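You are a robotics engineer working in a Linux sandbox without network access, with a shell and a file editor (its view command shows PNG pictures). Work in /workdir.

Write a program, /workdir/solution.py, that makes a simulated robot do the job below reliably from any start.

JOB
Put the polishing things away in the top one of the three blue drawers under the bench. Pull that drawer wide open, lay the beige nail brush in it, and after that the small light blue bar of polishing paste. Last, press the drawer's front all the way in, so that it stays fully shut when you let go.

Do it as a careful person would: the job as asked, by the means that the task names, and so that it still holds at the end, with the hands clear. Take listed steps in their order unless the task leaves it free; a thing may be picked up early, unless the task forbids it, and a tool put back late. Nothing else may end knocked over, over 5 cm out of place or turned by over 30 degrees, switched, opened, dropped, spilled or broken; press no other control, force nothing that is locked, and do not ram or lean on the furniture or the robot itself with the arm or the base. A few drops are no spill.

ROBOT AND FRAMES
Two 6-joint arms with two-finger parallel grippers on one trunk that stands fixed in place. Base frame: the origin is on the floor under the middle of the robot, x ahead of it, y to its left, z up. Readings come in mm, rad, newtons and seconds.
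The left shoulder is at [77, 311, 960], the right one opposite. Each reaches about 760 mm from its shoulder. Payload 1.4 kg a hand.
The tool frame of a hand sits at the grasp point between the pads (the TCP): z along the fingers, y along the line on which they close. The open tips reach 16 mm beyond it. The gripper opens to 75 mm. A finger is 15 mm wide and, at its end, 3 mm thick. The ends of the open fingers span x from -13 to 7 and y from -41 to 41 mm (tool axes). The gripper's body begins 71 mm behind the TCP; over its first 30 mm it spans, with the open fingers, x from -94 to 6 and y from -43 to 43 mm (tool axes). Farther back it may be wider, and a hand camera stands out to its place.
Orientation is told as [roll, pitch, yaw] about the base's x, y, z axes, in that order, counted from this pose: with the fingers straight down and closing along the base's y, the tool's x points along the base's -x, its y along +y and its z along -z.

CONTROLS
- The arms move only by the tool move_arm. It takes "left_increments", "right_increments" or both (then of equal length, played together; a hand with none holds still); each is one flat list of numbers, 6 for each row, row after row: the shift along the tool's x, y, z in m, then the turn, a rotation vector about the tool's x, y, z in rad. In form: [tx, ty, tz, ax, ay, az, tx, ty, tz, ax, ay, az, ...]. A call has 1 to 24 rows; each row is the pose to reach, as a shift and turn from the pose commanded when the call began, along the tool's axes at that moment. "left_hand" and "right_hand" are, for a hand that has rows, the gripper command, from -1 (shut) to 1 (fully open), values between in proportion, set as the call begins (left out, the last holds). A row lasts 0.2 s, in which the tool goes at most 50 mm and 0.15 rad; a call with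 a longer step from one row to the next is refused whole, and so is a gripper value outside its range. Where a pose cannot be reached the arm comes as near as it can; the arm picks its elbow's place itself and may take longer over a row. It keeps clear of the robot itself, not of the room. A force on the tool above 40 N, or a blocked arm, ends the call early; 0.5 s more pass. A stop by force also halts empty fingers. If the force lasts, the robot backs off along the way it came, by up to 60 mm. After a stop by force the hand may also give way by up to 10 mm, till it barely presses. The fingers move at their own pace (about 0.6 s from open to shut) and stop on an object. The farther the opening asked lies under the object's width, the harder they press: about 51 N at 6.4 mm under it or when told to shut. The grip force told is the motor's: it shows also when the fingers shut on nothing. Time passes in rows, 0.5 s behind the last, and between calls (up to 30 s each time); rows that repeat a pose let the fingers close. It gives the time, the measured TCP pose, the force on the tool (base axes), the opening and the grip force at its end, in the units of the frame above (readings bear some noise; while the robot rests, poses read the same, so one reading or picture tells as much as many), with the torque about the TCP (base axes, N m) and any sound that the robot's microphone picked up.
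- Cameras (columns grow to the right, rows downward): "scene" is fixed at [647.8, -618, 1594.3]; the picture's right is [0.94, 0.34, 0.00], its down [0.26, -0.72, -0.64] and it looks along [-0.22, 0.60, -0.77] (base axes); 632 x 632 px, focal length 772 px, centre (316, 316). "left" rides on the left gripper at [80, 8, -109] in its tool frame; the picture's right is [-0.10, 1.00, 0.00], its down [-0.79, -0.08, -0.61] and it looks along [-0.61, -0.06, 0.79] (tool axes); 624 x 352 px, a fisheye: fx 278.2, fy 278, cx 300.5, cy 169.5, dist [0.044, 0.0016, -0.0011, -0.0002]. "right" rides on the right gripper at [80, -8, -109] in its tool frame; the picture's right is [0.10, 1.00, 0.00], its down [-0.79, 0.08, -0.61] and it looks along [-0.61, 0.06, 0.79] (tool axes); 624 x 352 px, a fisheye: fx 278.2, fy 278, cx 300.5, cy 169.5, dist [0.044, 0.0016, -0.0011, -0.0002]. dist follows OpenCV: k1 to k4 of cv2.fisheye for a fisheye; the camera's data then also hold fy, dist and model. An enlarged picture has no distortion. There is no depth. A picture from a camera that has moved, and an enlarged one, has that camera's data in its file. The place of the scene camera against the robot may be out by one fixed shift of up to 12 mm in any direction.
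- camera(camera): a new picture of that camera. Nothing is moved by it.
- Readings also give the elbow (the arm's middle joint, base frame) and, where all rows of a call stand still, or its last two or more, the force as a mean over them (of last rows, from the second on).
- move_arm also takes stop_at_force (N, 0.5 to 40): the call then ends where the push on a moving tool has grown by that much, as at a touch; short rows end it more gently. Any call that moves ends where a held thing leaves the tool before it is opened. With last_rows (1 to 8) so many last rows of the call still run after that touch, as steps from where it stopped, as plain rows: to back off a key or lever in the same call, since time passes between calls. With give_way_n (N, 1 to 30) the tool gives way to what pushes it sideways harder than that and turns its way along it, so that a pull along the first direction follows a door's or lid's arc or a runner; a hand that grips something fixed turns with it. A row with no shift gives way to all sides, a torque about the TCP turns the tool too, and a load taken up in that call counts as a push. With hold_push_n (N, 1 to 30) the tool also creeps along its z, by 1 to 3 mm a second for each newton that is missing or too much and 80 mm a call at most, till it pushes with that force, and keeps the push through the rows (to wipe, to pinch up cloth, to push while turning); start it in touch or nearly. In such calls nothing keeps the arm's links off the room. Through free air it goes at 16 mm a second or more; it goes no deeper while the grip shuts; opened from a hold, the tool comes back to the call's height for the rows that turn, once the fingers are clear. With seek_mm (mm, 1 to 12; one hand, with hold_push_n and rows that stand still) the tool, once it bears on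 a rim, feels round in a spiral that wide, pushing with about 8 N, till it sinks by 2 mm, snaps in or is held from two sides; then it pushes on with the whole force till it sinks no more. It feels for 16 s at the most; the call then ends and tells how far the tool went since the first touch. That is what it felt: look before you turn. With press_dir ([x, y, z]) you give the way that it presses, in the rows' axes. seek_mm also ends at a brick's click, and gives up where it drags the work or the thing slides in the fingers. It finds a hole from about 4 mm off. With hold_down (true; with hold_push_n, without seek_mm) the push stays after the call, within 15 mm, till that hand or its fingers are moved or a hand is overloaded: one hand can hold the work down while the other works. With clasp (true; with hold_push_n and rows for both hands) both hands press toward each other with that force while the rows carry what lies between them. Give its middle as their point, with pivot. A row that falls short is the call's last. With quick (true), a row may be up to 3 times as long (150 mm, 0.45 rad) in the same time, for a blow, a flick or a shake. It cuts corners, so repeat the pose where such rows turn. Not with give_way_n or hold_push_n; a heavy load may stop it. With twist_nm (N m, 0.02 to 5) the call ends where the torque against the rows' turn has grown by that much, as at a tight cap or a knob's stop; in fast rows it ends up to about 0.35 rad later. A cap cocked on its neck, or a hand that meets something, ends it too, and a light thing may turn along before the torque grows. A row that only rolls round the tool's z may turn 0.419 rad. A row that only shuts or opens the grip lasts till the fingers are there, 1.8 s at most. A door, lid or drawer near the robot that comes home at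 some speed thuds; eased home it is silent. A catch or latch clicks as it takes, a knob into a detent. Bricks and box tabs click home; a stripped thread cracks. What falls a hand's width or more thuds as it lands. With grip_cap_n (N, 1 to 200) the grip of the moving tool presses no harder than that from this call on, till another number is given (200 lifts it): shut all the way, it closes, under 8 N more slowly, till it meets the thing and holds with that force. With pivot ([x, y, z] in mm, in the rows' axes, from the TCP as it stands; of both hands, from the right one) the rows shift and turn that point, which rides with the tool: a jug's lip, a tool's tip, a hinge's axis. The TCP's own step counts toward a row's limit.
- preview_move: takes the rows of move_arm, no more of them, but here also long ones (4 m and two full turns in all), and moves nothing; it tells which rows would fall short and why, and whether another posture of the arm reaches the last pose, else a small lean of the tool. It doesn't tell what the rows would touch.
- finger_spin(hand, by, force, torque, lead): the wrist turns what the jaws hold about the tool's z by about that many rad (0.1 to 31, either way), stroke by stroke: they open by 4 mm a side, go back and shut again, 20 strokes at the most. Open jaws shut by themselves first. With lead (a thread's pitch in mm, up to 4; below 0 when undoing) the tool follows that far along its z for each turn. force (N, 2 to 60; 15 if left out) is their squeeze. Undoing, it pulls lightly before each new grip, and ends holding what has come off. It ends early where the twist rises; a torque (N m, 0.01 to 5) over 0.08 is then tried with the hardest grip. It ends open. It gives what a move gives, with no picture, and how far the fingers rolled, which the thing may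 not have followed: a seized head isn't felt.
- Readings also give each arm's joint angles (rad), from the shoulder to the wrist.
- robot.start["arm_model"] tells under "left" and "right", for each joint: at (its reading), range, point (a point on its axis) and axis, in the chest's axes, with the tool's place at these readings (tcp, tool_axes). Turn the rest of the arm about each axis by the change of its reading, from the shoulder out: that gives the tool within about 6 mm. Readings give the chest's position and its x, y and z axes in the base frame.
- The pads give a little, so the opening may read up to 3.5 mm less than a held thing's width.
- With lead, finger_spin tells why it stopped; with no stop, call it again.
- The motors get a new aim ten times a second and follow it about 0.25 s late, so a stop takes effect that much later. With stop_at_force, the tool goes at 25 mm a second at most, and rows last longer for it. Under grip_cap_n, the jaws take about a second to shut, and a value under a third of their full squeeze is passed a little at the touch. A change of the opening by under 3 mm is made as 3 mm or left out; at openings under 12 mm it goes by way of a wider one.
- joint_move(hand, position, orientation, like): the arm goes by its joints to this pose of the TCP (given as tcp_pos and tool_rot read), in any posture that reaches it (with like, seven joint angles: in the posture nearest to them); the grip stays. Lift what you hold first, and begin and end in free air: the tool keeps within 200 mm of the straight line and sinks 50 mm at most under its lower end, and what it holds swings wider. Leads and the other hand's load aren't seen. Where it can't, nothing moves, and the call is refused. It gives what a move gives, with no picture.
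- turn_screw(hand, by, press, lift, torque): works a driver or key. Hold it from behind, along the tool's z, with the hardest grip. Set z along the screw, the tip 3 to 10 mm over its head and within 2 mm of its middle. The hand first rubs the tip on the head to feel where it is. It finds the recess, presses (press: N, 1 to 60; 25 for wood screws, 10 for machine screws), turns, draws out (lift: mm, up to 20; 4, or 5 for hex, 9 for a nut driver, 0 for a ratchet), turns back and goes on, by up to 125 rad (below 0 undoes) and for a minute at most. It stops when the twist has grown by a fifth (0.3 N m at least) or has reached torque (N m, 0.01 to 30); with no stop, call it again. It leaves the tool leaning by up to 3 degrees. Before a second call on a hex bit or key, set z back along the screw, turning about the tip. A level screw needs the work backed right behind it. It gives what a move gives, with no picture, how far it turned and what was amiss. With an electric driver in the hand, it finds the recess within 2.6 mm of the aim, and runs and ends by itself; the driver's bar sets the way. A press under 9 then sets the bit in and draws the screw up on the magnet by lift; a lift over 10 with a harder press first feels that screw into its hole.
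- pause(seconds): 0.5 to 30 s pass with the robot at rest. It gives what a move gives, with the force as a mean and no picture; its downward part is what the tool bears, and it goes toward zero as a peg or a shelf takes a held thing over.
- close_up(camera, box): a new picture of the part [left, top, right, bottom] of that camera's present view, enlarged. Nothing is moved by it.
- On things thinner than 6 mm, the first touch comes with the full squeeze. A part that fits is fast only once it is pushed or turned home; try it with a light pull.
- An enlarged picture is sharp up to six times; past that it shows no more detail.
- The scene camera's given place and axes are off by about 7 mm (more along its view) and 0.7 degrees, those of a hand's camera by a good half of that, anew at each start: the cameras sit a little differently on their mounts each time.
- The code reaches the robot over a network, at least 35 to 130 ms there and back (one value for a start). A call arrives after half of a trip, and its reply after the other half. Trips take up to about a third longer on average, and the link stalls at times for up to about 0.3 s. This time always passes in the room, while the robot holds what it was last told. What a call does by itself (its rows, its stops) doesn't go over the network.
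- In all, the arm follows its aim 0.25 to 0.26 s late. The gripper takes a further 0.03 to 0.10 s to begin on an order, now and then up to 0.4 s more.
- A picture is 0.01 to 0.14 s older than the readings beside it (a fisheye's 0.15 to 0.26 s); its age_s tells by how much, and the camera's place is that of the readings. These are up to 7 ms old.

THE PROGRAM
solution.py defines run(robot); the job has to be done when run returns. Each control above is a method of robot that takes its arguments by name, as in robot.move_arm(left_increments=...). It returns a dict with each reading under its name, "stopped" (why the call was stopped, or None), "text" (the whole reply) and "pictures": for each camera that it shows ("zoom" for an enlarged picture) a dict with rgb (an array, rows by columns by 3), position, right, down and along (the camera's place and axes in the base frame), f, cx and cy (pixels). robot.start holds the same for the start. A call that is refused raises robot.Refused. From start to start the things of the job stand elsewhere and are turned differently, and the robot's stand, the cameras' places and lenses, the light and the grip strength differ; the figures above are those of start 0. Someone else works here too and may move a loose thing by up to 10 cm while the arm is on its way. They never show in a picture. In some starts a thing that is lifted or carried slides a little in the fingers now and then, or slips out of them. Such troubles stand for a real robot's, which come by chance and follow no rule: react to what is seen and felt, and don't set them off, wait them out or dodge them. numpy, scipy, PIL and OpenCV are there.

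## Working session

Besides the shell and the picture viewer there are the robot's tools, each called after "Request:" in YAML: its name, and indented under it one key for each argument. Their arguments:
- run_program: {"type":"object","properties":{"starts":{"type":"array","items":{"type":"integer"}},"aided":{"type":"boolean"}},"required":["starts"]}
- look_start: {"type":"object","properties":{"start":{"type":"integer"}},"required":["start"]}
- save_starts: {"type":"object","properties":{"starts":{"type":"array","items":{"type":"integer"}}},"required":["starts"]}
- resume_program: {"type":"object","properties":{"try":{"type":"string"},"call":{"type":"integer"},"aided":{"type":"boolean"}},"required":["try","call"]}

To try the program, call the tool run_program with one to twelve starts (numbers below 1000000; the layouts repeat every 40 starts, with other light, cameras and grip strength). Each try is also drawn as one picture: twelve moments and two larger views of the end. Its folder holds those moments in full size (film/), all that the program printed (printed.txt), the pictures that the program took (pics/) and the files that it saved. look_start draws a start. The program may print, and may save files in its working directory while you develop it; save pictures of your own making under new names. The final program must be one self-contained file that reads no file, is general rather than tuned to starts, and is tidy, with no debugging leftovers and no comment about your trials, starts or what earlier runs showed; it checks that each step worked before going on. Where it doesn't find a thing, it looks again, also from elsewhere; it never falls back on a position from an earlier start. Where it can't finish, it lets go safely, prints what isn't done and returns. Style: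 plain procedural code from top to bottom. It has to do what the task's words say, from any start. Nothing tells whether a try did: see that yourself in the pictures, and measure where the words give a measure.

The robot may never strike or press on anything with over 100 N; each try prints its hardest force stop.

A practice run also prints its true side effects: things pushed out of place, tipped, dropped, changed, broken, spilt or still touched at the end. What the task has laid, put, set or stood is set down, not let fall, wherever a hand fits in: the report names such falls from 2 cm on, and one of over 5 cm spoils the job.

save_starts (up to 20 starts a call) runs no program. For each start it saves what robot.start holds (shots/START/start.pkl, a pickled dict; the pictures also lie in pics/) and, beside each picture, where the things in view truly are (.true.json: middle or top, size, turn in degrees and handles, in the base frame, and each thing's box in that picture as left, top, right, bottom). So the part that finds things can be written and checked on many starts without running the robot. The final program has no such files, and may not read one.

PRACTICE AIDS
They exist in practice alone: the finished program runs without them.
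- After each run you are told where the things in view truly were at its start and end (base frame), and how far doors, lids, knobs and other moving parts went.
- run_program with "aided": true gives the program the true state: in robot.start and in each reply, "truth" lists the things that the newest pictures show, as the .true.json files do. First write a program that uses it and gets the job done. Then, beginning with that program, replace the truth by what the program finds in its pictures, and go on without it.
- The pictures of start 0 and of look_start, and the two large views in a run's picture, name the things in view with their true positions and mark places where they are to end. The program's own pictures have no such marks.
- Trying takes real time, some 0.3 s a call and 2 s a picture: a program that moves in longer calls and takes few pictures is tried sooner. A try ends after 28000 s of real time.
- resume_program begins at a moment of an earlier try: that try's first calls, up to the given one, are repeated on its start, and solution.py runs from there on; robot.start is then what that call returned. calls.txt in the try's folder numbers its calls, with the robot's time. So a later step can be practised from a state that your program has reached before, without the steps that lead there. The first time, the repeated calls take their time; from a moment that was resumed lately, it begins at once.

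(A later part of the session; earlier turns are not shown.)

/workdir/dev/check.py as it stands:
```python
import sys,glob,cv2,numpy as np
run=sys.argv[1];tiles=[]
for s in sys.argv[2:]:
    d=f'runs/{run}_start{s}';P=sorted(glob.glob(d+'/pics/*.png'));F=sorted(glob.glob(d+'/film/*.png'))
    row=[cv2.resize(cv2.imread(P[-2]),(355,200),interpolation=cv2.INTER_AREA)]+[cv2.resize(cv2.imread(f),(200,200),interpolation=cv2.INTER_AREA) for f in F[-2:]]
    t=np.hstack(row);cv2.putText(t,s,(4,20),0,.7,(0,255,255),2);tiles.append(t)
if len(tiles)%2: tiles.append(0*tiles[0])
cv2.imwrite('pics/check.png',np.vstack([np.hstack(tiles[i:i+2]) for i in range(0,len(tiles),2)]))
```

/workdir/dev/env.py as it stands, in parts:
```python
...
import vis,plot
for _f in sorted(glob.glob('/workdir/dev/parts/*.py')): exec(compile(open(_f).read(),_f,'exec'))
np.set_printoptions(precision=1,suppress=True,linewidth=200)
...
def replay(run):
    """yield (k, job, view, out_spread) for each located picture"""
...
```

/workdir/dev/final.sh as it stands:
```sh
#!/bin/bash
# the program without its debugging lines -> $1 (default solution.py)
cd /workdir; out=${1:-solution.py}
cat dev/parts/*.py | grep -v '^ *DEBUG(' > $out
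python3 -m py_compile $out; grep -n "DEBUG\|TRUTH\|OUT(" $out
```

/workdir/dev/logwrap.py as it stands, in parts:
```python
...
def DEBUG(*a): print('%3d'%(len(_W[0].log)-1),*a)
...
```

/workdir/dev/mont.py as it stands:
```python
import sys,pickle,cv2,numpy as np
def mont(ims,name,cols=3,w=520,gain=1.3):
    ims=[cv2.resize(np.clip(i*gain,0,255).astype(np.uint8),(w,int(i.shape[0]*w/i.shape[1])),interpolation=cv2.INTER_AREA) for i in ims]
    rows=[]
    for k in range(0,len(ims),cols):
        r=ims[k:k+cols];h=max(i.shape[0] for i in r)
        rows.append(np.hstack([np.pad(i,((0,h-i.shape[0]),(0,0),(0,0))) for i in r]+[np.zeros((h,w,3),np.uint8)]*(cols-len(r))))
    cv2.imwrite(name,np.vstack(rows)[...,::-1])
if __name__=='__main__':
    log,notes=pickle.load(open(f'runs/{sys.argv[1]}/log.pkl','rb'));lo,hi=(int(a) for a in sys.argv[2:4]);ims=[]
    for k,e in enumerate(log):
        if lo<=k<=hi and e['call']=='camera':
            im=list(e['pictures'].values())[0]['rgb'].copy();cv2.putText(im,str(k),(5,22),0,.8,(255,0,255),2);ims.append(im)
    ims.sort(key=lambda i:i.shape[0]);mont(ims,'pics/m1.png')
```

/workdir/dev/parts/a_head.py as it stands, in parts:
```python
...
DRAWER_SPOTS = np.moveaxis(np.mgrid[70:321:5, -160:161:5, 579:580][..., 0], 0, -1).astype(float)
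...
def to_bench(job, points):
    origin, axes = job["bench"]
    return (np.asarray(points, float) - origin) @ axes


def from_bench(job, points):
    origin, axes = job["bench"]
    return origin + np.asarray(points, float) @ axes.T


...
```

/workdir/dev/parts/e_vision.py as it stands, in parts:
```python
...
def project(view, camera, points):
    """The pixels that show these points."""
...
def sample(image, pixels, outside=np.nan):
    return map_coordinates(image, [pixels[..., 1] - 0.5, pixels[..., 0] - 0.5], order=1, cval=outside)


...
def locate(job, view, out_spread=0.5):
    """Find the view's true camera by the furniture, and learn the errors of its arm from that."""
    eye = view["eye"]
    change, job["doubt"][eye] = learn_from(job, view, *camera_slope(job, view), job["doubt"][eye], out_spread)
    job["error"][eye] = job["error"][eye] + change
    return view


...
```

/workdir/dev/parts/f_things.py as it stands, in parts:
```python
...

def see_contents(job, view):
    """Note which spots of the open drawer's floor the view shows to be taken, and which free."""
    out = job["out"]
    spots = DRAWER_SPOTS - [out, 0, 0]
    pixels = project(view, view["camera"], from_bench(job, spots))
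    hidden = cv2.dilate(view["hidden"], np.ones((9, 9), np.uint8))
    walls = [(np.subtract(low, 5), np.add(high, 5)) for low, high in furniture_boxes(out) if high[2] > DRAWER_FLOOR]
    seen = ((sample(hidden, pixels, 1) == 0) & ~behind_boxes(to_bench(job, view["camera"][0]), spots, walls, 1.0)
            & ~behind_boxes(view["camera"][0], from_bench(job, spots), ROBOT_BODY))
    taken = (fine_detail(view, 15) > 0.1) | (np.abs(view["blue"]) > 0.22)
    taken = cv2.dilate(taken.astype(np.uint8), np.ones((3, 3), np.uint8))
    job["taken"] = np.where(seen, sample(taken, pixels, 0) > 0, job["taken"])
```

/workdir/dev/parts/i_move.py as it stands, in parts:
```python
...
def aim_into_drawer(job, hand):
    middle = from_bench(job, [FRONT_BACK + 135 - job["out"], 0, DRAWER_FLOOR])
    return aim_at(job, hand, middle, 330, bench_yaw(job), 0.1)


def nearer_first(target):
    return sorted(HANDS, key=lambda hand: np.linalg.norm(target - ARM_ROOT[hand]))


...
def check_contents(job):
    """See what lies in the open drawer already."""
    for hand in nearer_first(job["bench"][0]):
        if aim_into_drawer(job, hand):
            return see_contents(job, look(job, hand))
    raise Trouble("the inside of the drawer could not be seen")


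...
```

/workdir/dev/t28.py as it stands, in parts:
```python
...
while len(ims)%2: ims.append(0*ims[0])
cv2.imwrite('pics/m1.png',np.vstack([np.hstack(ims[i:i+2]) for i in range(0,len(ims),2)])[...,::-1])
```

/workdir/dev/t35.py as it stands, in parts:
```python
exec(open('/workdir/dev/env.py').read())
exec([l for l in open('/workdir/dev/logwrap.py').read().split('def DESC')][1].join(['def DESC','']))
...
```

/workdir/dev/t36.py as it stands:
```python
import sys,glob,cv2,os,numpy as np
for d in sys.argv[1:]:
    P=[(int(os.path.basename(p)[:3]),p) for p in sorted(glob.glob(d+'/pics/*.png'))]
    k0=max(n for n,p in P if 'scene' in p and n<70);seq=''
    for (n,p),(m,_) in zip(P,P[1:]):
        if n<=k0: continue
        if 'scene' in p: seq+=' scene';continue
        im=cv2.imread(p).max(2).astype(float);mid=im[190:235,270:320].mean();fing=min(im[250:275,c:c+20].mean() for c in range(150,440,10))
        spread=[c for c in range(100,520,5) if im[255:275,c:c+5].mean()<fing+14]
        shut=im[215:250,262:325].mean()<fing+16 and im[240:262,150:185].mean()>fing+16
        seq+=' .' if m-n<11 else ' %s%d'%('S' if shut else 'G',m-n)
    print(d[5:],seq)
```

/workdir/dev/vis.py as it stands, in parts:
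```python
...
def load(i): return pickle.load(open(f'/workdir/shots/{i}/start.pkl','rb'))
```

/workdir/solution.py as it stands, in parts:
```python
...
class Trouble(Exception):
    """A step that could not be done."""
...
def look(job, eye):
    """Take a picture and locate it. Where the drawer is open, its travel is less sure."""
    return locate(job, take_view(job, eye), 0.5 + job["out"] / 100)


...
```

```bash
cd /workdir; cat > dev/t37.py <<'E'
exec(open('/workdir/dev/env.py').read())
ims=[]
for run in sys.argv[1:]:
    R=[(k,job,v,osp) for k,job,v,osp in replay(run) if job['out']>250 and not job['taken'].any() and v['eye']!='scene' and not job['things']]
    k,job,v,osp=R[-1];job.setdefault('shoved',[]);locate(job,v,osp);see_contents(job,v)
    im=cv2.resize(v['rgb'],None,fx=2,fy=2,interpolation=cv2.INTER_CUBIC);im2=im.copy()
    P=project(v,v['camera'],from_bench(job,DRAWER_SPOTS-[job['out'],0,0]))*2
    for p,t in zip(P.reshape(-1,2),job['taken'].ravel()): cv2.circle(im2,(int(p[0]),int(p[1])),1,(255,0,0) if t else (0,255,0),-1)
    x0=int(np.clip(P[...,0].mean()-350,0,1248-700));ims.append(np.hstack([im[:520,x0:x0+700],im2[:520,x0:x0+700]]));print(run,k,v['eye'],to_bench(job,v['camera'][0]))
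cv2.imwrite('pics/m1.png',np.vstack(ims)[...,::-1])
E
python3 dev/t37.py 026_start37
```

```text
026_start37 39 left [-282.3  144.8  835.8]
```

View /workdir/pics/m1.png

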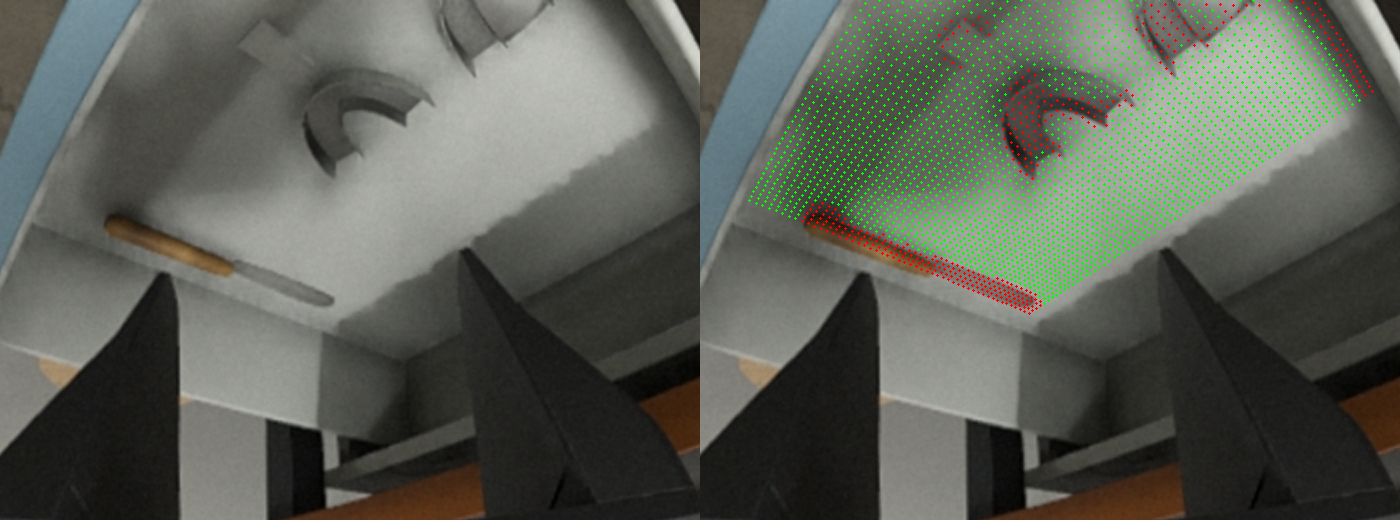

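```bash
cd /workdir; python3 - <<'E'
def sub(f,*pairs):
    p='dev/parts/'+f;s=open(p).read()
    for a,b in pairs:
        assert s.count(a)==1,(f,a,s.count(a));s=s.replace(a,b)
    open(p,'w').write(s)
sub('f_things.py',('''def see_contents(job, view):
    """Note which spots of the open drawer's floor the view shows to be taken, and which free."""''',
'''def see_contents(job, view, unseen):
    """Note which of the unseen spots of the open drawer's floor the view shows to be taken. Gives those still unseen."""'''.replace("of the unseen spots of","unseen spots of")),
('''    job["taken"] = np.where(seen, sample(taken, pixels, 0) > 0, job["taken"])
''','''    job["taken"] = job["taken"] | (unseen & seen & (sample(taken, pixels, 0) > 0))
    return unseen & ~seen
'''))
E
cat > dev/t38.py <<'E'
exec(open('/workdir/dev/env.py').read())
import matplotlib;matplotlib.use('Agg')
E
cat > dev/t38.py <<'E'
exec(open('/workdir/dev/env.py').read())
tiles=[]
for run in sys.argv[1:]:
    R=[]
    for k,job,v,osp in replay(run):
        if job['things'] or job['taken'].any(): break
        if job['out']>250 and v['eye']!='scene': R.append((k,job,v,osp))
    k,job,v,osp=R[-1];locate(job,v,osp);u=see_contents(job,v,np.ones(job['taken'].shape,bool))
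    im=np.full(u.shape+(3,),230,np.uint8);im[u]=(90,90,90);im[job['taken']]=(0,0,255)
    im=cv2.copyMakeBorder(cv2.resize(im[::-1,::-1],None,fx=3,fy=3,interpolation=0),16,2,2,2,0);cv2.putText(im,'%s %s %.0f'%(run[9:],v['eye'][0],5*distance_transform_edt(u).max()),(2,12),0,.45,(0,255,255),1);tiles.append(im)
while len(tiles)%7: tiles.append(0*tiles[0])
cv2.imwrite('pics/m1.png',np.vstack([np.hstack(tiles[i:i+7]) for i in range(0,len(tiles),7)]))
E
python3 dev/t38.py $(cd runs; ls -d 026_* 023_* 022_start{131,218,170,253,161} 014_start{80,89} 015_start{92,95})
```

```text
(no output)
```

View /workdir/pics/m1.png

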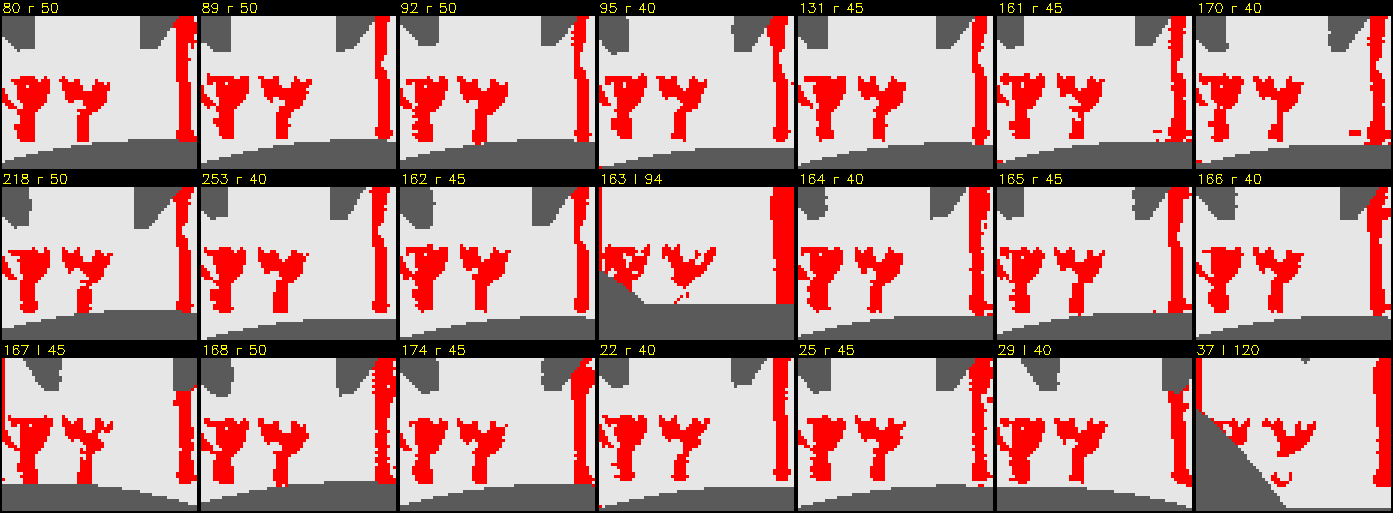

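```bash
cd /workdir; python3 - <<'E'
def sub(f,*pairs):
    p='dev/parts/'+f;s=open(p).read()
    for a,b in pairs:
        assert s.count(a)==1,(f,a,s.count(a));s=s.replace(a,b)
    open(p,'w').write(s)
sub('f_things.py',('''def see_contents(job, view, unseen):
    """Note which unseen spots of the open drawer's floor the view shows to be taken. Gives those still unseen."""''',
'''def see_contents(job, view):
    """Note which spots of the open drawer's floor the view shows to be taken. Gives the spots that it shows."""'''),
('''    job["taken"] = job["taken"] | (unseen & seen & (sample(taken, pixels, 0) > 0))
    return unseen & ~seen
''','''    job["taken"] |= seen & (sample(taken, pixels, 0) > 0)
    return seen
'''))
sub('i_move.py',('''    """See what lies in the open drawer already."""
    for hand in nearer_first(job["bench"][0]):
        if aim_into_drawer(job, hand):
            return see_contents(job, look(job, hand))
    raise Trouble("the inside of the drawer could not be seen")
''','''    """See what lies in the open drawer already. Where one hand's camera misses a wide patch, the other looks too."""
    seen = np.zeros_like(job["taken"])
    for hand in nearer_first(job["bench"][0]):
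        if aim_into_drawer(job, hand):
            seen |= see_contents(job, look(job, hand))
            DEBUG("unseen", hand, 5 * distance_transform_edt(~seen).max(), job["taken"].mean())
            if 5 * distance_transform_edt(~seen).max() < 65:
                return
    if not seen.any():
        raise Trouble("the inside of the drawer could not be seen")
'''))
E
dev/final.sh; diff dev/final_v1.py solution.py; awk 'length>120' solution.py; md5sum solution.py; cp solution.py dev/final_v2.py
```

```text
1002c1002
<     """Note which spots of the open drawer's floor the view shows to be taken, and which free."""
---
>     """Note which spots of the open drawer's floor the view shows to be taken. Gives the spots that it shows."""
1012c1012,1013
<     job["taken"] = np.where(seen, sample(taken, pixels, 0) > 0, job["taken"])
---
>     job["taken"] |= seen & (sample(taken, pixels, 0) > 0)
>     return seen
1646c1647,1648
<     """See what lies in the open drawer already."""
---
>     """See what lies in the open drawer already. Where one hand's camera misses a wide patch, the other looks too."""
>     seen = np.zeros_like(job["taken"])
1649,1650c1651,1655
<             return see_contents(job, look(job, hand))
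<     raise Trouble("the inside of the drawer could not be seen")
---
>             seen |= see_contents(job, look(job, hand))
>             if 5 * distance_transform_edt(~seen).max() < 65:
>                 return
>     if not seen.any():
>         raise Trouble("the inside of the drawer could not be seen")
fdb7a85ec91abe131bd9c9cd1dceaca8  solution.py
```

Request:
run_program:
  starts: [77,117,79,283,63,61,69,74,70,65]

```text
start 77: the program ran to its end; ended at 284 s after 141 calls; force stops 0; side effects: none; picture: runs/027_start77/film.png
truly, at the start (base frame, mm): top drawer middle [771.0, 114.0, 612.0], slid to 0.0 (shut 0.0, open 320.0); nail brush middle [677.0, 119.0, 797.0], turned -23.0 degrees; polishing paste bar middle [501.0, 271.0, 789.0], turned 23.0 degrees; torch head middle [361.0, 746.0, 917.0], turned -65.0 degrees; alcohol torch middle [361.0, 746.0, 844.0], turned -65.0 degrees; wax stick middle [520.0, 723.0, 785.0], turned -72.0 degrees; wax spatula middle [498.0, 753.0, 790.0], turned -85.0 degrees; wax stick middle [533.0, 731.0, 786.0], turned -75.0 degrees; lower wax rim middle [363.0, 841.0, 805.0], turned 7.0 degrees; lower jaw cast middle [362.0, 846.0, 792.0], turned 7.0 degrees; spirit lamp middle [451.0, 826.0, 802.0], turned -45.0 degrees
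truly, at the end (base frame, mm): top drawer middle [771.0, 114.0, 612.0], slid to -0.0 (shut 0.0, open 320.0); nail brush middle [878.0, 135.0, 596.0], turned 45.0 degrees; torch head middle [361.0, 746.0, 917.0], turned -65.0 degrees; alcohol torch middle [361.0, 746.0, 844.0], turned -65.0 degrees
truly, parts that move: top drawer slides from 0 (shut) to 320 (open) mm: 0 at the start, 0 to 319.3 on the way, -0 at the end; middle drawer slides from 0 (shut) to 320 (open) mm: 0 at the start, 0 to 0 on the way, 0 at the end; tooth box lid turns from 0 (shut) to 170 (open) degrees: -0 at the start, -0 to -0 on the way, -0 at the end; tooth box lid turns from 0 (shut) to 170 (open) degrees: -0 at the start, -0 to -0 on the way, -0 at the end; tooth box lid turns from 0 (shut) to 170 (open) degrees: -0 at the start, -0 to -0 on the way, -0 at the end; curing box door turns from 0 (shut) to 115 (open) degrees: 0 at the start, 0 to 0 on the way, 0 at the end; start button slides from 0 (shut) to 3 (open) mm: -0 at the start, -0 to -0 on the way, -0 at the end; tooth box lid turns from 0 (shut) to 170 (open) degrees: -0 at the start, -0 to -0 on the way, -0 at the end
The nail brush and the polishing paste are in the top drawer, and it is shut.

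start 117: the program ran to its end; ended at 249 s after 124 calls; force stops 0; side effects: none; picture: runs/027_start117/film.png
truly, at the start (base frame, mm): top drawer middle [771.0, 114.0, 612.0], slid to 0.0 (shut 0.0, open 320.0); nail brush middle [677.0, 119.0, 797.0], turned -23.0 degrees; polishing paste bar middle [501.0, 271.0, 789.0], turned 23.0 degrees
truly, at the end (base frame, mm): top drawer middle [771.0, 114.0, 612.0], slid to -0.0 (shut 0.0, open 320.0); nail brush middle [788.0, 258.0, 596.0], turned 31.0 degrees; torch head middle [361.0, 746.0, 917.0], turned -65.0 degrees; alcohol torch middle [361.0, 746.0, 844.0], turned -65.0 degrees; lower wax rim middle [363.0, 841.0, 805.0], turned 7.0 degrees
truly, parts that move: top drawer slides from 0 (shut) to 320 (open) mm: 0 at the start, 0 to 315 on the way, -0 at the end; tooth box lid turns from 0 (shut) to 170 (open) degrees: -0 at the start, -0 to -0 on the way, -0 at the end; middle drawer slides from 0 (shut) to 320 (open) mm: 0 at the start, 0 to 0 on the way, 0 at the end; tooth box lid turns from 0 (shut) to 170 (open) degrees: -0 at the start, -0 to -0 on the way, -0 at the end; tooth box lid turns from 0 (shut) to 170 (open) degrees: -0 at the start, -0 to -0 on the way, -0 at the end; tooth box lid turns from 0 (shut) to 170 (open) degrees: -0 at the start, -0 to -0 on the way, -0 at the end; curing box door turns from 0 (shut) to 115 (open) degrees: 0 at the start, 0 to 0 on the way, 0 at the end; tooth box lid turns from 0 (shut) to 170 (open) degrees: -0 at the start, -0 to -0 on the way, -0 at the end
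The nail brush and the polishing paste are in the top drawer, and it is shut.

start 79: the program ran to its end; ended at 419 s after 186 calls; force stops 0; side effects: none; picture: runs/027_start79/film.png
truly, at the start (base frame, mm): top drawer middle [771.0, 114.0, 612.0], slid to 0.0 (shut 0.0, open 320.0); nail brush middle [703.0, 119.0, 797.0], turned -118.0 degrees; polishing paste bar middle [569.0, 177.0, 789.0], turned -133.0 degrees
truly, at the end (base frame, mm): top drawer middle [771.0, 114.0, 612.0], slid to -0.0 (shut 0.0, open 320.0); nail brush middle [875.0, 140.0, 596.0], turned -135.0 degrees; torch head middle [361.0, 746.0, 917.0], turned -65.0 degrees; alcohol torch middle [361.0, 746.0, 844.0], turned -65.0 degrees; lower wax rim middle [363.0, 841.0, 805.0], turned 7.0 degrees
truly, parts that move: top drawer slides from 0 (shut) to 320 (open) mm: 0 at the start, 0 to 318.6 on the way, -0 at the end; tooth box lid turns from 0 (shut) to 170 (open) degrees: -0 at the start, -0 to -0 on the way, -0 at the end; middle drawer slides from 0 (shut) to 320 (open) mm: 0 at the start, 0 to 0 on the way, 0 at the end; tooth box lid turns from 0 (shut) to 170 (open) degrees: -0 at the start, -0 to -0 on the way, -0 at the end; tooth box lid turns from 0 (shut) to 170 (open) degrees: -0 at the start, -0 to -0 on the way, -0 at the end; tooth box lid turns from 0 (shut) to 170 (open) degrees: -0 at the start, -0 to -0 on the way, -0 at the end; tooth box lid turns from 0 (shut) to 170 (open) degrees: -0 at the start, -0 to -0 on the way, -0 at the end; kitchen scale tare button slides from 0 (shut) to 2 (open) mm: -0 at the start, -0 to -0 on the way, -0 at the end
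The nail brush and the polishing paste are in the top drawer, and it is shut.

start 283: the program ran to its end; ended at 241 s after 124 calls; force stops 0; side effects: none; picture: runs/027_start283/film.png
truly, at the start (base frame, mm): top drawer middle [771.0, 114.0, 612.0], slid to 0.0 (shut 0.0, open 320.0); nail brush middle [583.0, 86.0, 797.0], turned -91.0 degrees; polishing paste bar middle [478.0, 296.0, 789.0], turned 67.0 degrees; torch head middle [361.0, 746.0, 917.0], turned -65.0 degrees; alcohol torch middle [361.0, 746.0, 844.0], turned -65.0 degrees; wax stick middle [520.0, 723.0, 785.0], turned -72.0 degrees; wax spatula middle [498.0, 753.0, 790.0], turned -85.0 degrees; lower wax rim middle [363.0, 841.0, 805.0], turned 7.0 degrees; wax stick middle [534.0, 731.0, 786.0], turned -75.0 degrees; lower jaw cast middle [363.0, 846.0, 792.0], turned 7.0 degrees; spirit lamp middle [451.0, 825.0, 802.0], turned -45.0 degrees
truly, at the end (base frame, mm): top drawer middle [771.0, 114.0, 612.0], slid to -0.0 (shut 0.0, open 320.0); nail brush middle [874.0, 118.0, 596.0], turned -135.0 degrees; polishing paste bar middle [796.0, 61.0, 588.0], turned -29.0 degrees; torch head middle [361.0, 746.0, 917.0], turned -65.0 degrees; alcohol torch middle [361.0, 746.0, 844.0], turned -65.0 degrees
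truly, parts that move: top drawer slides from 0 (shut) to 320 (open) mm: 0 at the start, 0 to 317 on the way, -0 at the end; middle drawer slides from 0 (shut) to 320 (open) mm: 0 at the start, 0 to 0 on the way, 0 at the end; tooth box lid turns from 0 (shut) to 170 (open) degrees: -0 at the start, -0 to -0 on the way, -0 at the end; curing box door turns from 0 (shut) to 115 (open) degrees: 0 at the start, 0 to 0 on the way, 0 at the end; tooth box lid turns from 0 (shut) to 170 (open) degrees: -0 at the start, -0 to -0 on the way, -0 at the end; tooth box lid turns from 0 (shut) to 170 (open) degrees: -0 at the start, -0 to -0 on the way, -0 at the end
The nail brush and the polishing paste are in the top drawer, and it is shut.

start 63: the program ran to its end; ended at 331 s after 148 calls; force stops 0; side effects: none; picture: runs/027_start63/film.png
truly, at the start (base frame, mm): top drawer middle [771.0, 114.0, 612.0], slid to 0.0 (shut 0.0, open 320.0); nail brush middle [742.0, 39.0, 797.0], turned 45.0 degrees; polishing paste bar middle [463.0, 286.0, 789.0], turned -25.0 degrees; torch head middle [361.0, 746.0, 917.0], turned -65.0 degrees; alcohol torch middle [361.0, 746.0, 844.0], turned -65.0 degrees; wax stick middle [520.0, 723.0, 785.0], turned -72.0 degrees; wax spatula middle [498.0, 753.0, 790.0], turned -85.0 degrees; wax stick middle [534.0, 731.0, 786.0], turned -75.0 degrees; lower wax rim middle [363.0, 841.0, 805.0], turned 7.0 degrees; lower jaw cast middle [363.0, 846.0, 792.0], turned 7.0 degrees; spirit lamp middle [451.0, 825.0, 802.0], turned -45.0 degrees
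truly, at the end (base frame, mm): top drawer middle [771.0, 114.0, 612.0], slid to -0.0 (shut 0.0, open 320.0); nail brush middle [899.0, 139.0, 596.0], turned 45.0 degrees; polishing paste bar middle [801.0, 65.0, 588.0], turned -30.0 degrees; torch head middle [361.0, 746.0, 917.0], turned -65.0 degrees; alcohol torch middle [361.0, 746.0, 844.0], turned -65.0 degrees; lower wax rim middle [363.0, 841.0, 805.0], turned 7.0 degrees
truly, parts that move: top drawer slides from 0 (shut) to 320 (open) mm: 0 at the start, 0 to 320 on the way, -0 at the end; middle drawer slides from 0 (shut) to 320 (open) mm: 0 at the start, 0 to 0 on the way, 0 at the end; tooth box lid turns from 0 (shut) to 170 (open) degrees: -0 at the start, -0 to -0 on the way, -0 at the end; tooth box lid turns from 0 (shut) to 170 (open) degrees: -0 at the start, -0 to -0 on the way, -0 at the end; tooth box lid turns from 0 (shut) to 170 (open) degrees: -0 at the start, -0 to -0 on the way, -0 at the end; tooth box lid turns from 0 (shut) to 170 (open) degrees: -0 at the start, -0 to -0 on the way, -0 at the end; start button slides from 0 (shut) to 3 (open) mm: -0 at the start, -0 to -0 on the way, -0 at the end; curing box door turns from 0 (shut) to 115 (open) degrees: 0 at the start, 0 to 0 on the way, 0 at the end
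The nail brush and the polishing paste are in the top drawer, and it is shut.

start 61: the program ran to its end; ended at 329 s after 145 calls; force stops 0; side effects: none; picture: runs/027_start61/film.png
truly, at the start (base frame, mm): top drawer middle [771.0, 114.0, 612.0], slid to 0.0 (shut 0.0, open 320.0); nail brush middle [723.0, 96.0, 797.0], turned -132.0 degrees; polishing paste bar middle [484.0, 297.0, 789.0], turned -88.0 degrees
truly, at the end (base frame, mm): top drawer middle [771.0, 114.0, 612.0], slid to -0.0 (shut 0.0, open 320.0); nail brush middle [844.0, 138.0, 596.0], turned -104.0 degrees; polishing paste bar middle [774.0, 36.0, 588.0], turned 120.0 degrees; torch head middle [361.0, 746.0, 917.0], turned -65.0 degrees; alcohol torch middle [361.0, 746.0, 844.0], turned -65.0 degrees; lower wax rim middle [363.0, 841.0, 805.0], turned 7.0 degrees
truly, parts that move: top drawer slides from 0 (shut) to 320 (open) mm: 0 at the start, 0 to 319.1 on the way, -0 at the end; middle drawer slides from 0 (shut) to 320 (open) mm: 0 at the start, 0 to 0 on the way, 0 at the end; tooth box lid turns from 0 (shut) to 170 (open) degrees: -0 at the start, -0 to -0 on the way, -0 at the end; curing box door turns from 0 (shut) to 115 (open) degrees: 0 at the start, 0 to 0 on the way, 0 at the end; start button slides from 0 (shut) to 3 (open) mm: -0 at the start, -0 to -0 on the way, -0 at the end; kitchen scale tare button slides from 0 (shut) to 2 (open) mm: -0 at the start, -0 to -0 on the way, -0 at the end; tooth box lid turns from 0 (shut) to 170 (open) degrees: -0 at the start, -0 to -0 on the way, -0 at the end; tooth box lid turns from 0 (shut) to 170 (open) degrees: -0 at the start, -0 to -0 on the way, -0 at the end
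The nail brush and the polishing paste are in the top drawer, and it is shut.

start 69: the program ran to its end; ended at 223 s after 127 calls; force stops 0; side effects: none; picture: runs/027_start69/film.png
truly, at the start (base frame, mm): top drawer middle [665.0, 573.0, 612.0], slid to 0.0 (shut 0.0, open 320.0); nail brush middle [572.0, 598.0, 797.0], turned -93.0 degrees; polishing paste bar middle [491.0, 684.0, 789.0], turned -172.0 degrees
truly, at the end (base frame, mm): top drawer middle [665.0, 573.0, 612.0], slid to -0.0 (shut 0.0, open 320.0)
truly, parts that move: top drawer slides from 0 (shut) to 320 (open) mm: 0 at the start, 0 to 310.1 on the way, -0 at the end; middle drawer slides from 0 (shut) to 320 (open) mm: 0 at the start, 0 to 0 on the way, 0 at the end; kitchen scale tare button slides from 0 (shut) to 2 (open) mm: -0 at the start, -0 to -0 on the way, -0 at the end; curing box door turns from 0 (shut) to 115 (open) degrees: 0 at the start, 0 to 0 on the way, 0 at the end; start button slides from 0 (shut) to 3 (open) mm: -0 at the start, -0 to -0 on the way, -0 at the end; tooth box lid turns from 0 (shut) to 170 (open) degrees: -0 at the start, -0 to -0 on the way, -0 at the end
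The nail brush and the polishing paste are in the top drawer, and it is shut.

start 74: the program ran to its end; ended at 235 s after 126 calls; force stops 0; side effects: none; picture: runs/027_start74/film.png
truly, at the start (base frame, mm): top drawer middle [574.0, -665.0, 612.0], slid to 0.0 (shut 0.0, open 320.0); nail brush middle [516.0, -638.0, 797.0], turned 2.0 degrees; polishing paste bar middle [716.0, -396.0, 789.0], turned 172.0 degrees
truly, at the end (base frame, mm): top drawer middle [574.0, -665.0, 612.0], slid to -0.0 (shut 0.0, open 320.0); nail brush middle [586.0, -773.0, 596.0], turned -45.0 degrees; polishing paste bar middle [520.0, -692.0, 588.0], turned 61.0 degrees
truly, parts that move: top drawer slides from 0 (shut) to 320 (open) mm: 0 at the start, 0 to 316.7 on the way, -0 at the end; middle drawer slides from 0 (shut) to 320 (open) mm: 0 at the start, 0 to 0 on the way, 0 at the end; kitchen scale tare button slides from 0 (shut) to 2 (open) mm: -0 at the start, -0 to -0 on the way, -0 at the end; start button slides from 0 (shut) to 3 (open) mm: -0 at the start, -0 to -0 on the way, -0 at the end; curing box door turns from 0 (shut) to 115 (open) degrees: 0 at the start, 0 to 0 on the way, 0 at the end
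The nail brush and the polishing paste are in the top drawer, and it is shut.

start 70: the program ran to its end; ended at 253 s after 127 calls; force stops 0; side effects: none; picture: runs/027_start70/film.png
truly, at the start (base frame, mm): top drawer middle [771.0, 185.0, 612.0], slid to 0.0 (shut 0.0, open 320.0); nail brush middle [568.0, 244.0, 797.0], turned -10.0 degrees; polishing paste bar middle [483.0, 353.0, 789.0], turned -40.0 degrees
truly, at the end (base frame, mm): top drawer middle [771.0, 185.0, 612.0], slid to -0.0 (shut 0.0, open 320.0); nail brush middle [771.0, 107.0, 596.0], turned -59.0 degrees; polishing paste bar middle [822.0, 300.0, 588.0], turned 30.0 degrees; torch head middle [361.0, 816.0, 917.0], turned -65.0 degrees; alcohol torch middle [361.0, 816.0, 844.0], turned -65.0 degrees
truly, parts that move: top drawer slides from 0 (shut) to 320 (open) mm: 0 at the start, 0 to 320 on the way, -0 at the end; middle drawer slides from 0 (shut) to 320 (open) mm: 0 at the start, 0 to 0 on the way, 0 at the end; kitchen scale tare button slides from 0 (shut) to 2 (open) mm: -0 at the start, -0 to -0 on the way, -0 at the end; tooth box lid turns from 0 (shut) to 170 (open) degrees: -0 at the start, -0 to -0 on the way, -0 at the end; curing box door turns from 0 (shut) to 115 (open) degrees: 0 at the start, 0 to 0 on the way, 0 at the end; start button slides from 0 (shut) to 3 (open) mm: -0 at the start, -0 to -0 on the way, -0 at the end
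The nail brush and the polishing paste are in the top drawer, and it is shut.

start 65: the program ran to its end; ended at 309 s after 147 calls; force stops 0; side effects: none; picture: runs/027_start65/film.png
truly, at the start (base frame, mm): top drawer middle [771.0, 114.0, 612.0], slid to 0.0 (shut 0.0, open 320.0); nail brush middle [670.0, 112.0, 797.0], turned 111.0 degrees; polishing paste bar middle [542.0, 152.0, 789.0], turned -9.0 degrees; torch head middle [361.0, 746.0, 917.0], turned -65.0 degrees; alcohol torch middle [361.0, 746.0, 844.0], turned -65.0 degrees; wax stick middle [520.0, 723.0, 785.0], turned -72.0 degrees; wax spatula middle [498.0, 753.0, 790.0], turned -85.0 degrees; wax stick middle [534.0, 731.0, 786.0], turned -75.0 degrees; lower wax rim middle [363.0, 841.0, 805.0], turned 7.0 degrees; lower jaw cast middle [363.0, 846.0, 792.0], turned 7.0 degrees; spirit lamp middle [451.0, 825.0, 802.0], turned -45.0 degrees
truly, at the end (base frame, mm): top drawer middle [771.0, 114.0, 612.0], slid to -0.0 (shut 0.0, open 320.0); nail brush middle [858.0, 192.0, 596.0], turned -134.0 degrees; torch head middle [361.0, 746.0, 917.0], turned -65.0 degrees; alcohol torch middle [361.0, 746.0, 844.0], turned -65.0 degrees; lower wax rim middle [363.0, 841.0, 805.0], turned 7.0 degrees; wax stick middle [520.0, 723.0, 785.0], turned -72.0 degrees
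truly, parts that move: top drawer slides from 0 (shut) to 320 (open) mm: 0 at the start, 0 to 320 on the way, -0 at the end; middle drawer slides from 0 (shut) to 320 (open) mm: 0 at the start, 0 to 0 on the way, 0 at the end; tooth box lid turns from 0 (shut) to 170 (open) degrees: -0 at the start, -0 to -0 on the way, -0 at the end; curing box door turns from 0 (shut) to 115 (open) degrees: 0 at the start, 0 to 0 on the way, 0 at the end; kitchen scale tare button slides from 0 (shut) to 2 (open) mm: -0 at the start, -0 to -0 on the way, -0 at the end; start button slides from 0 (shut) to 3 (open) mm: -0 at the start, -0 to -0 on the way, -0 at the end
The nail brush and the polishing paste are in the top drawer, and it is shut.
```

```bash
cd /workdir; python3 dev/check.py 027 77 117 79 69 65; python3 dev/t36.py runs/027_start*; for s in 77 117 283; do ls runs/027_start$s/pics | grep png | sed -n 13,19p | tr '\n' ' '; echo; done
```

```text
027_start117  . G24 . . G31 S20
027_start283  . G22 . . G28 G20
027_start61  . . G29 . . S14 . G30 G17
027_start63  . . . G25 . . S17 . G29 G19
027_start65  . S19 . G25 . . G24 G22
027_start69  . G26 . . G30 G25
027_start70  . G24 . . G26 G21
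027_start74  . G26 . . G30 G23
027_start77  . S19 . G24 . . G30 G19
027_start79  . . S16 . . . . S17 . . . G22 . . . . G28 G20
031_right.png 045_right.png 050_right.png 053_scene.png 057_left.png 061_left.png 080_right.png 
031_right.png 044_right.png 049_right.png 052_scene.png 056_left.png 060_left.png 084_left.png 
031_right.png 044_right.png 051_left.png 057_right.png 060_scene.png 064_right.png 068_right.png 
```

View /workdir/pics/check.png

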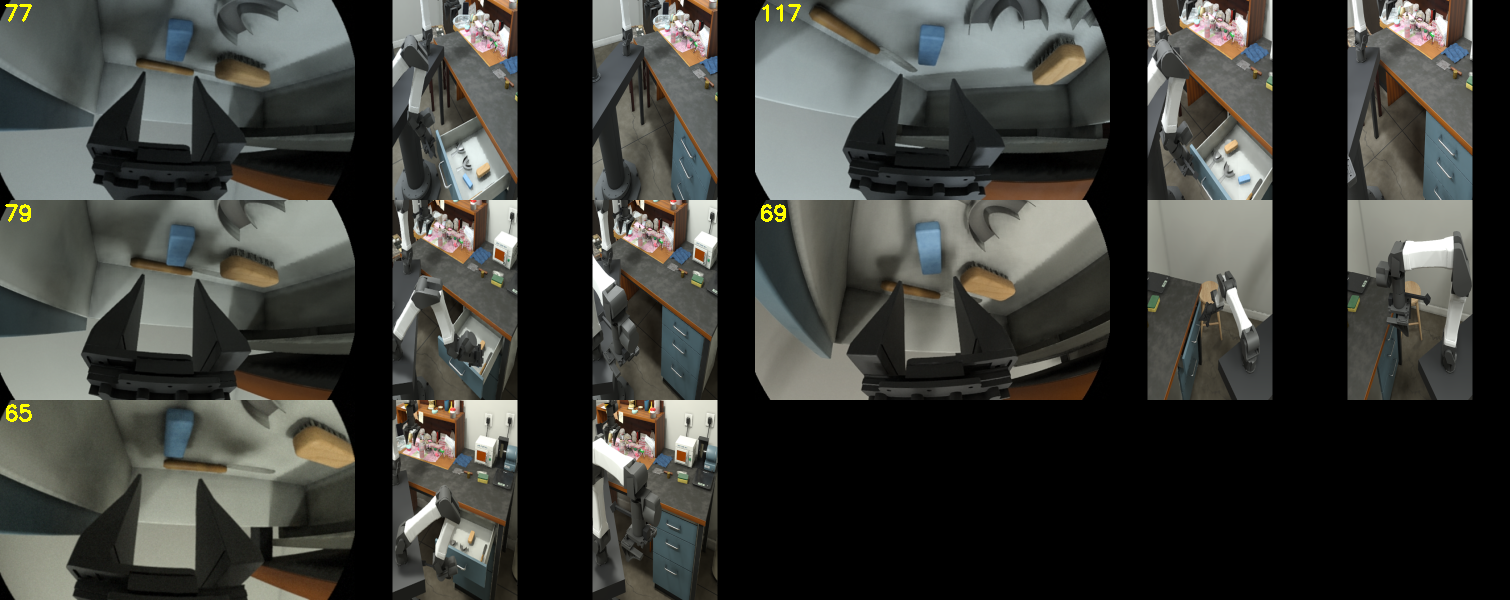

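```bash
cd /workdir; cmp solution.py runs/027_start65/solution.py && echo "same as tried"; grep -n -i "debug\|truth\|open(\|pickle\|trial\b\|start [0-9]" solution.py; grep -c '' solution.py; python3 - <<'E'
import pickle,glob
n=t=0
for d in glob.glob('runs/02[236]_start*'):
    log,_=pickle.load(open(d+'/log.pkl','rb'));n+=1
    t+=any('thud' in str(e.get(k)) for e in log[-25:] for k in e if 'sound' in k or 'heard' in k)
print('thud near the end in',t,'of',n)
E
```

```text
same as tried
827:        trial = dict(job, bench=bench)
828:        camera, slope = camera_slope(trial, view)
830:        change, doubt = learn_from(trial, view, camera, np.c_[by_bench, slope],
1687
thud near the end in 23 of 24
```

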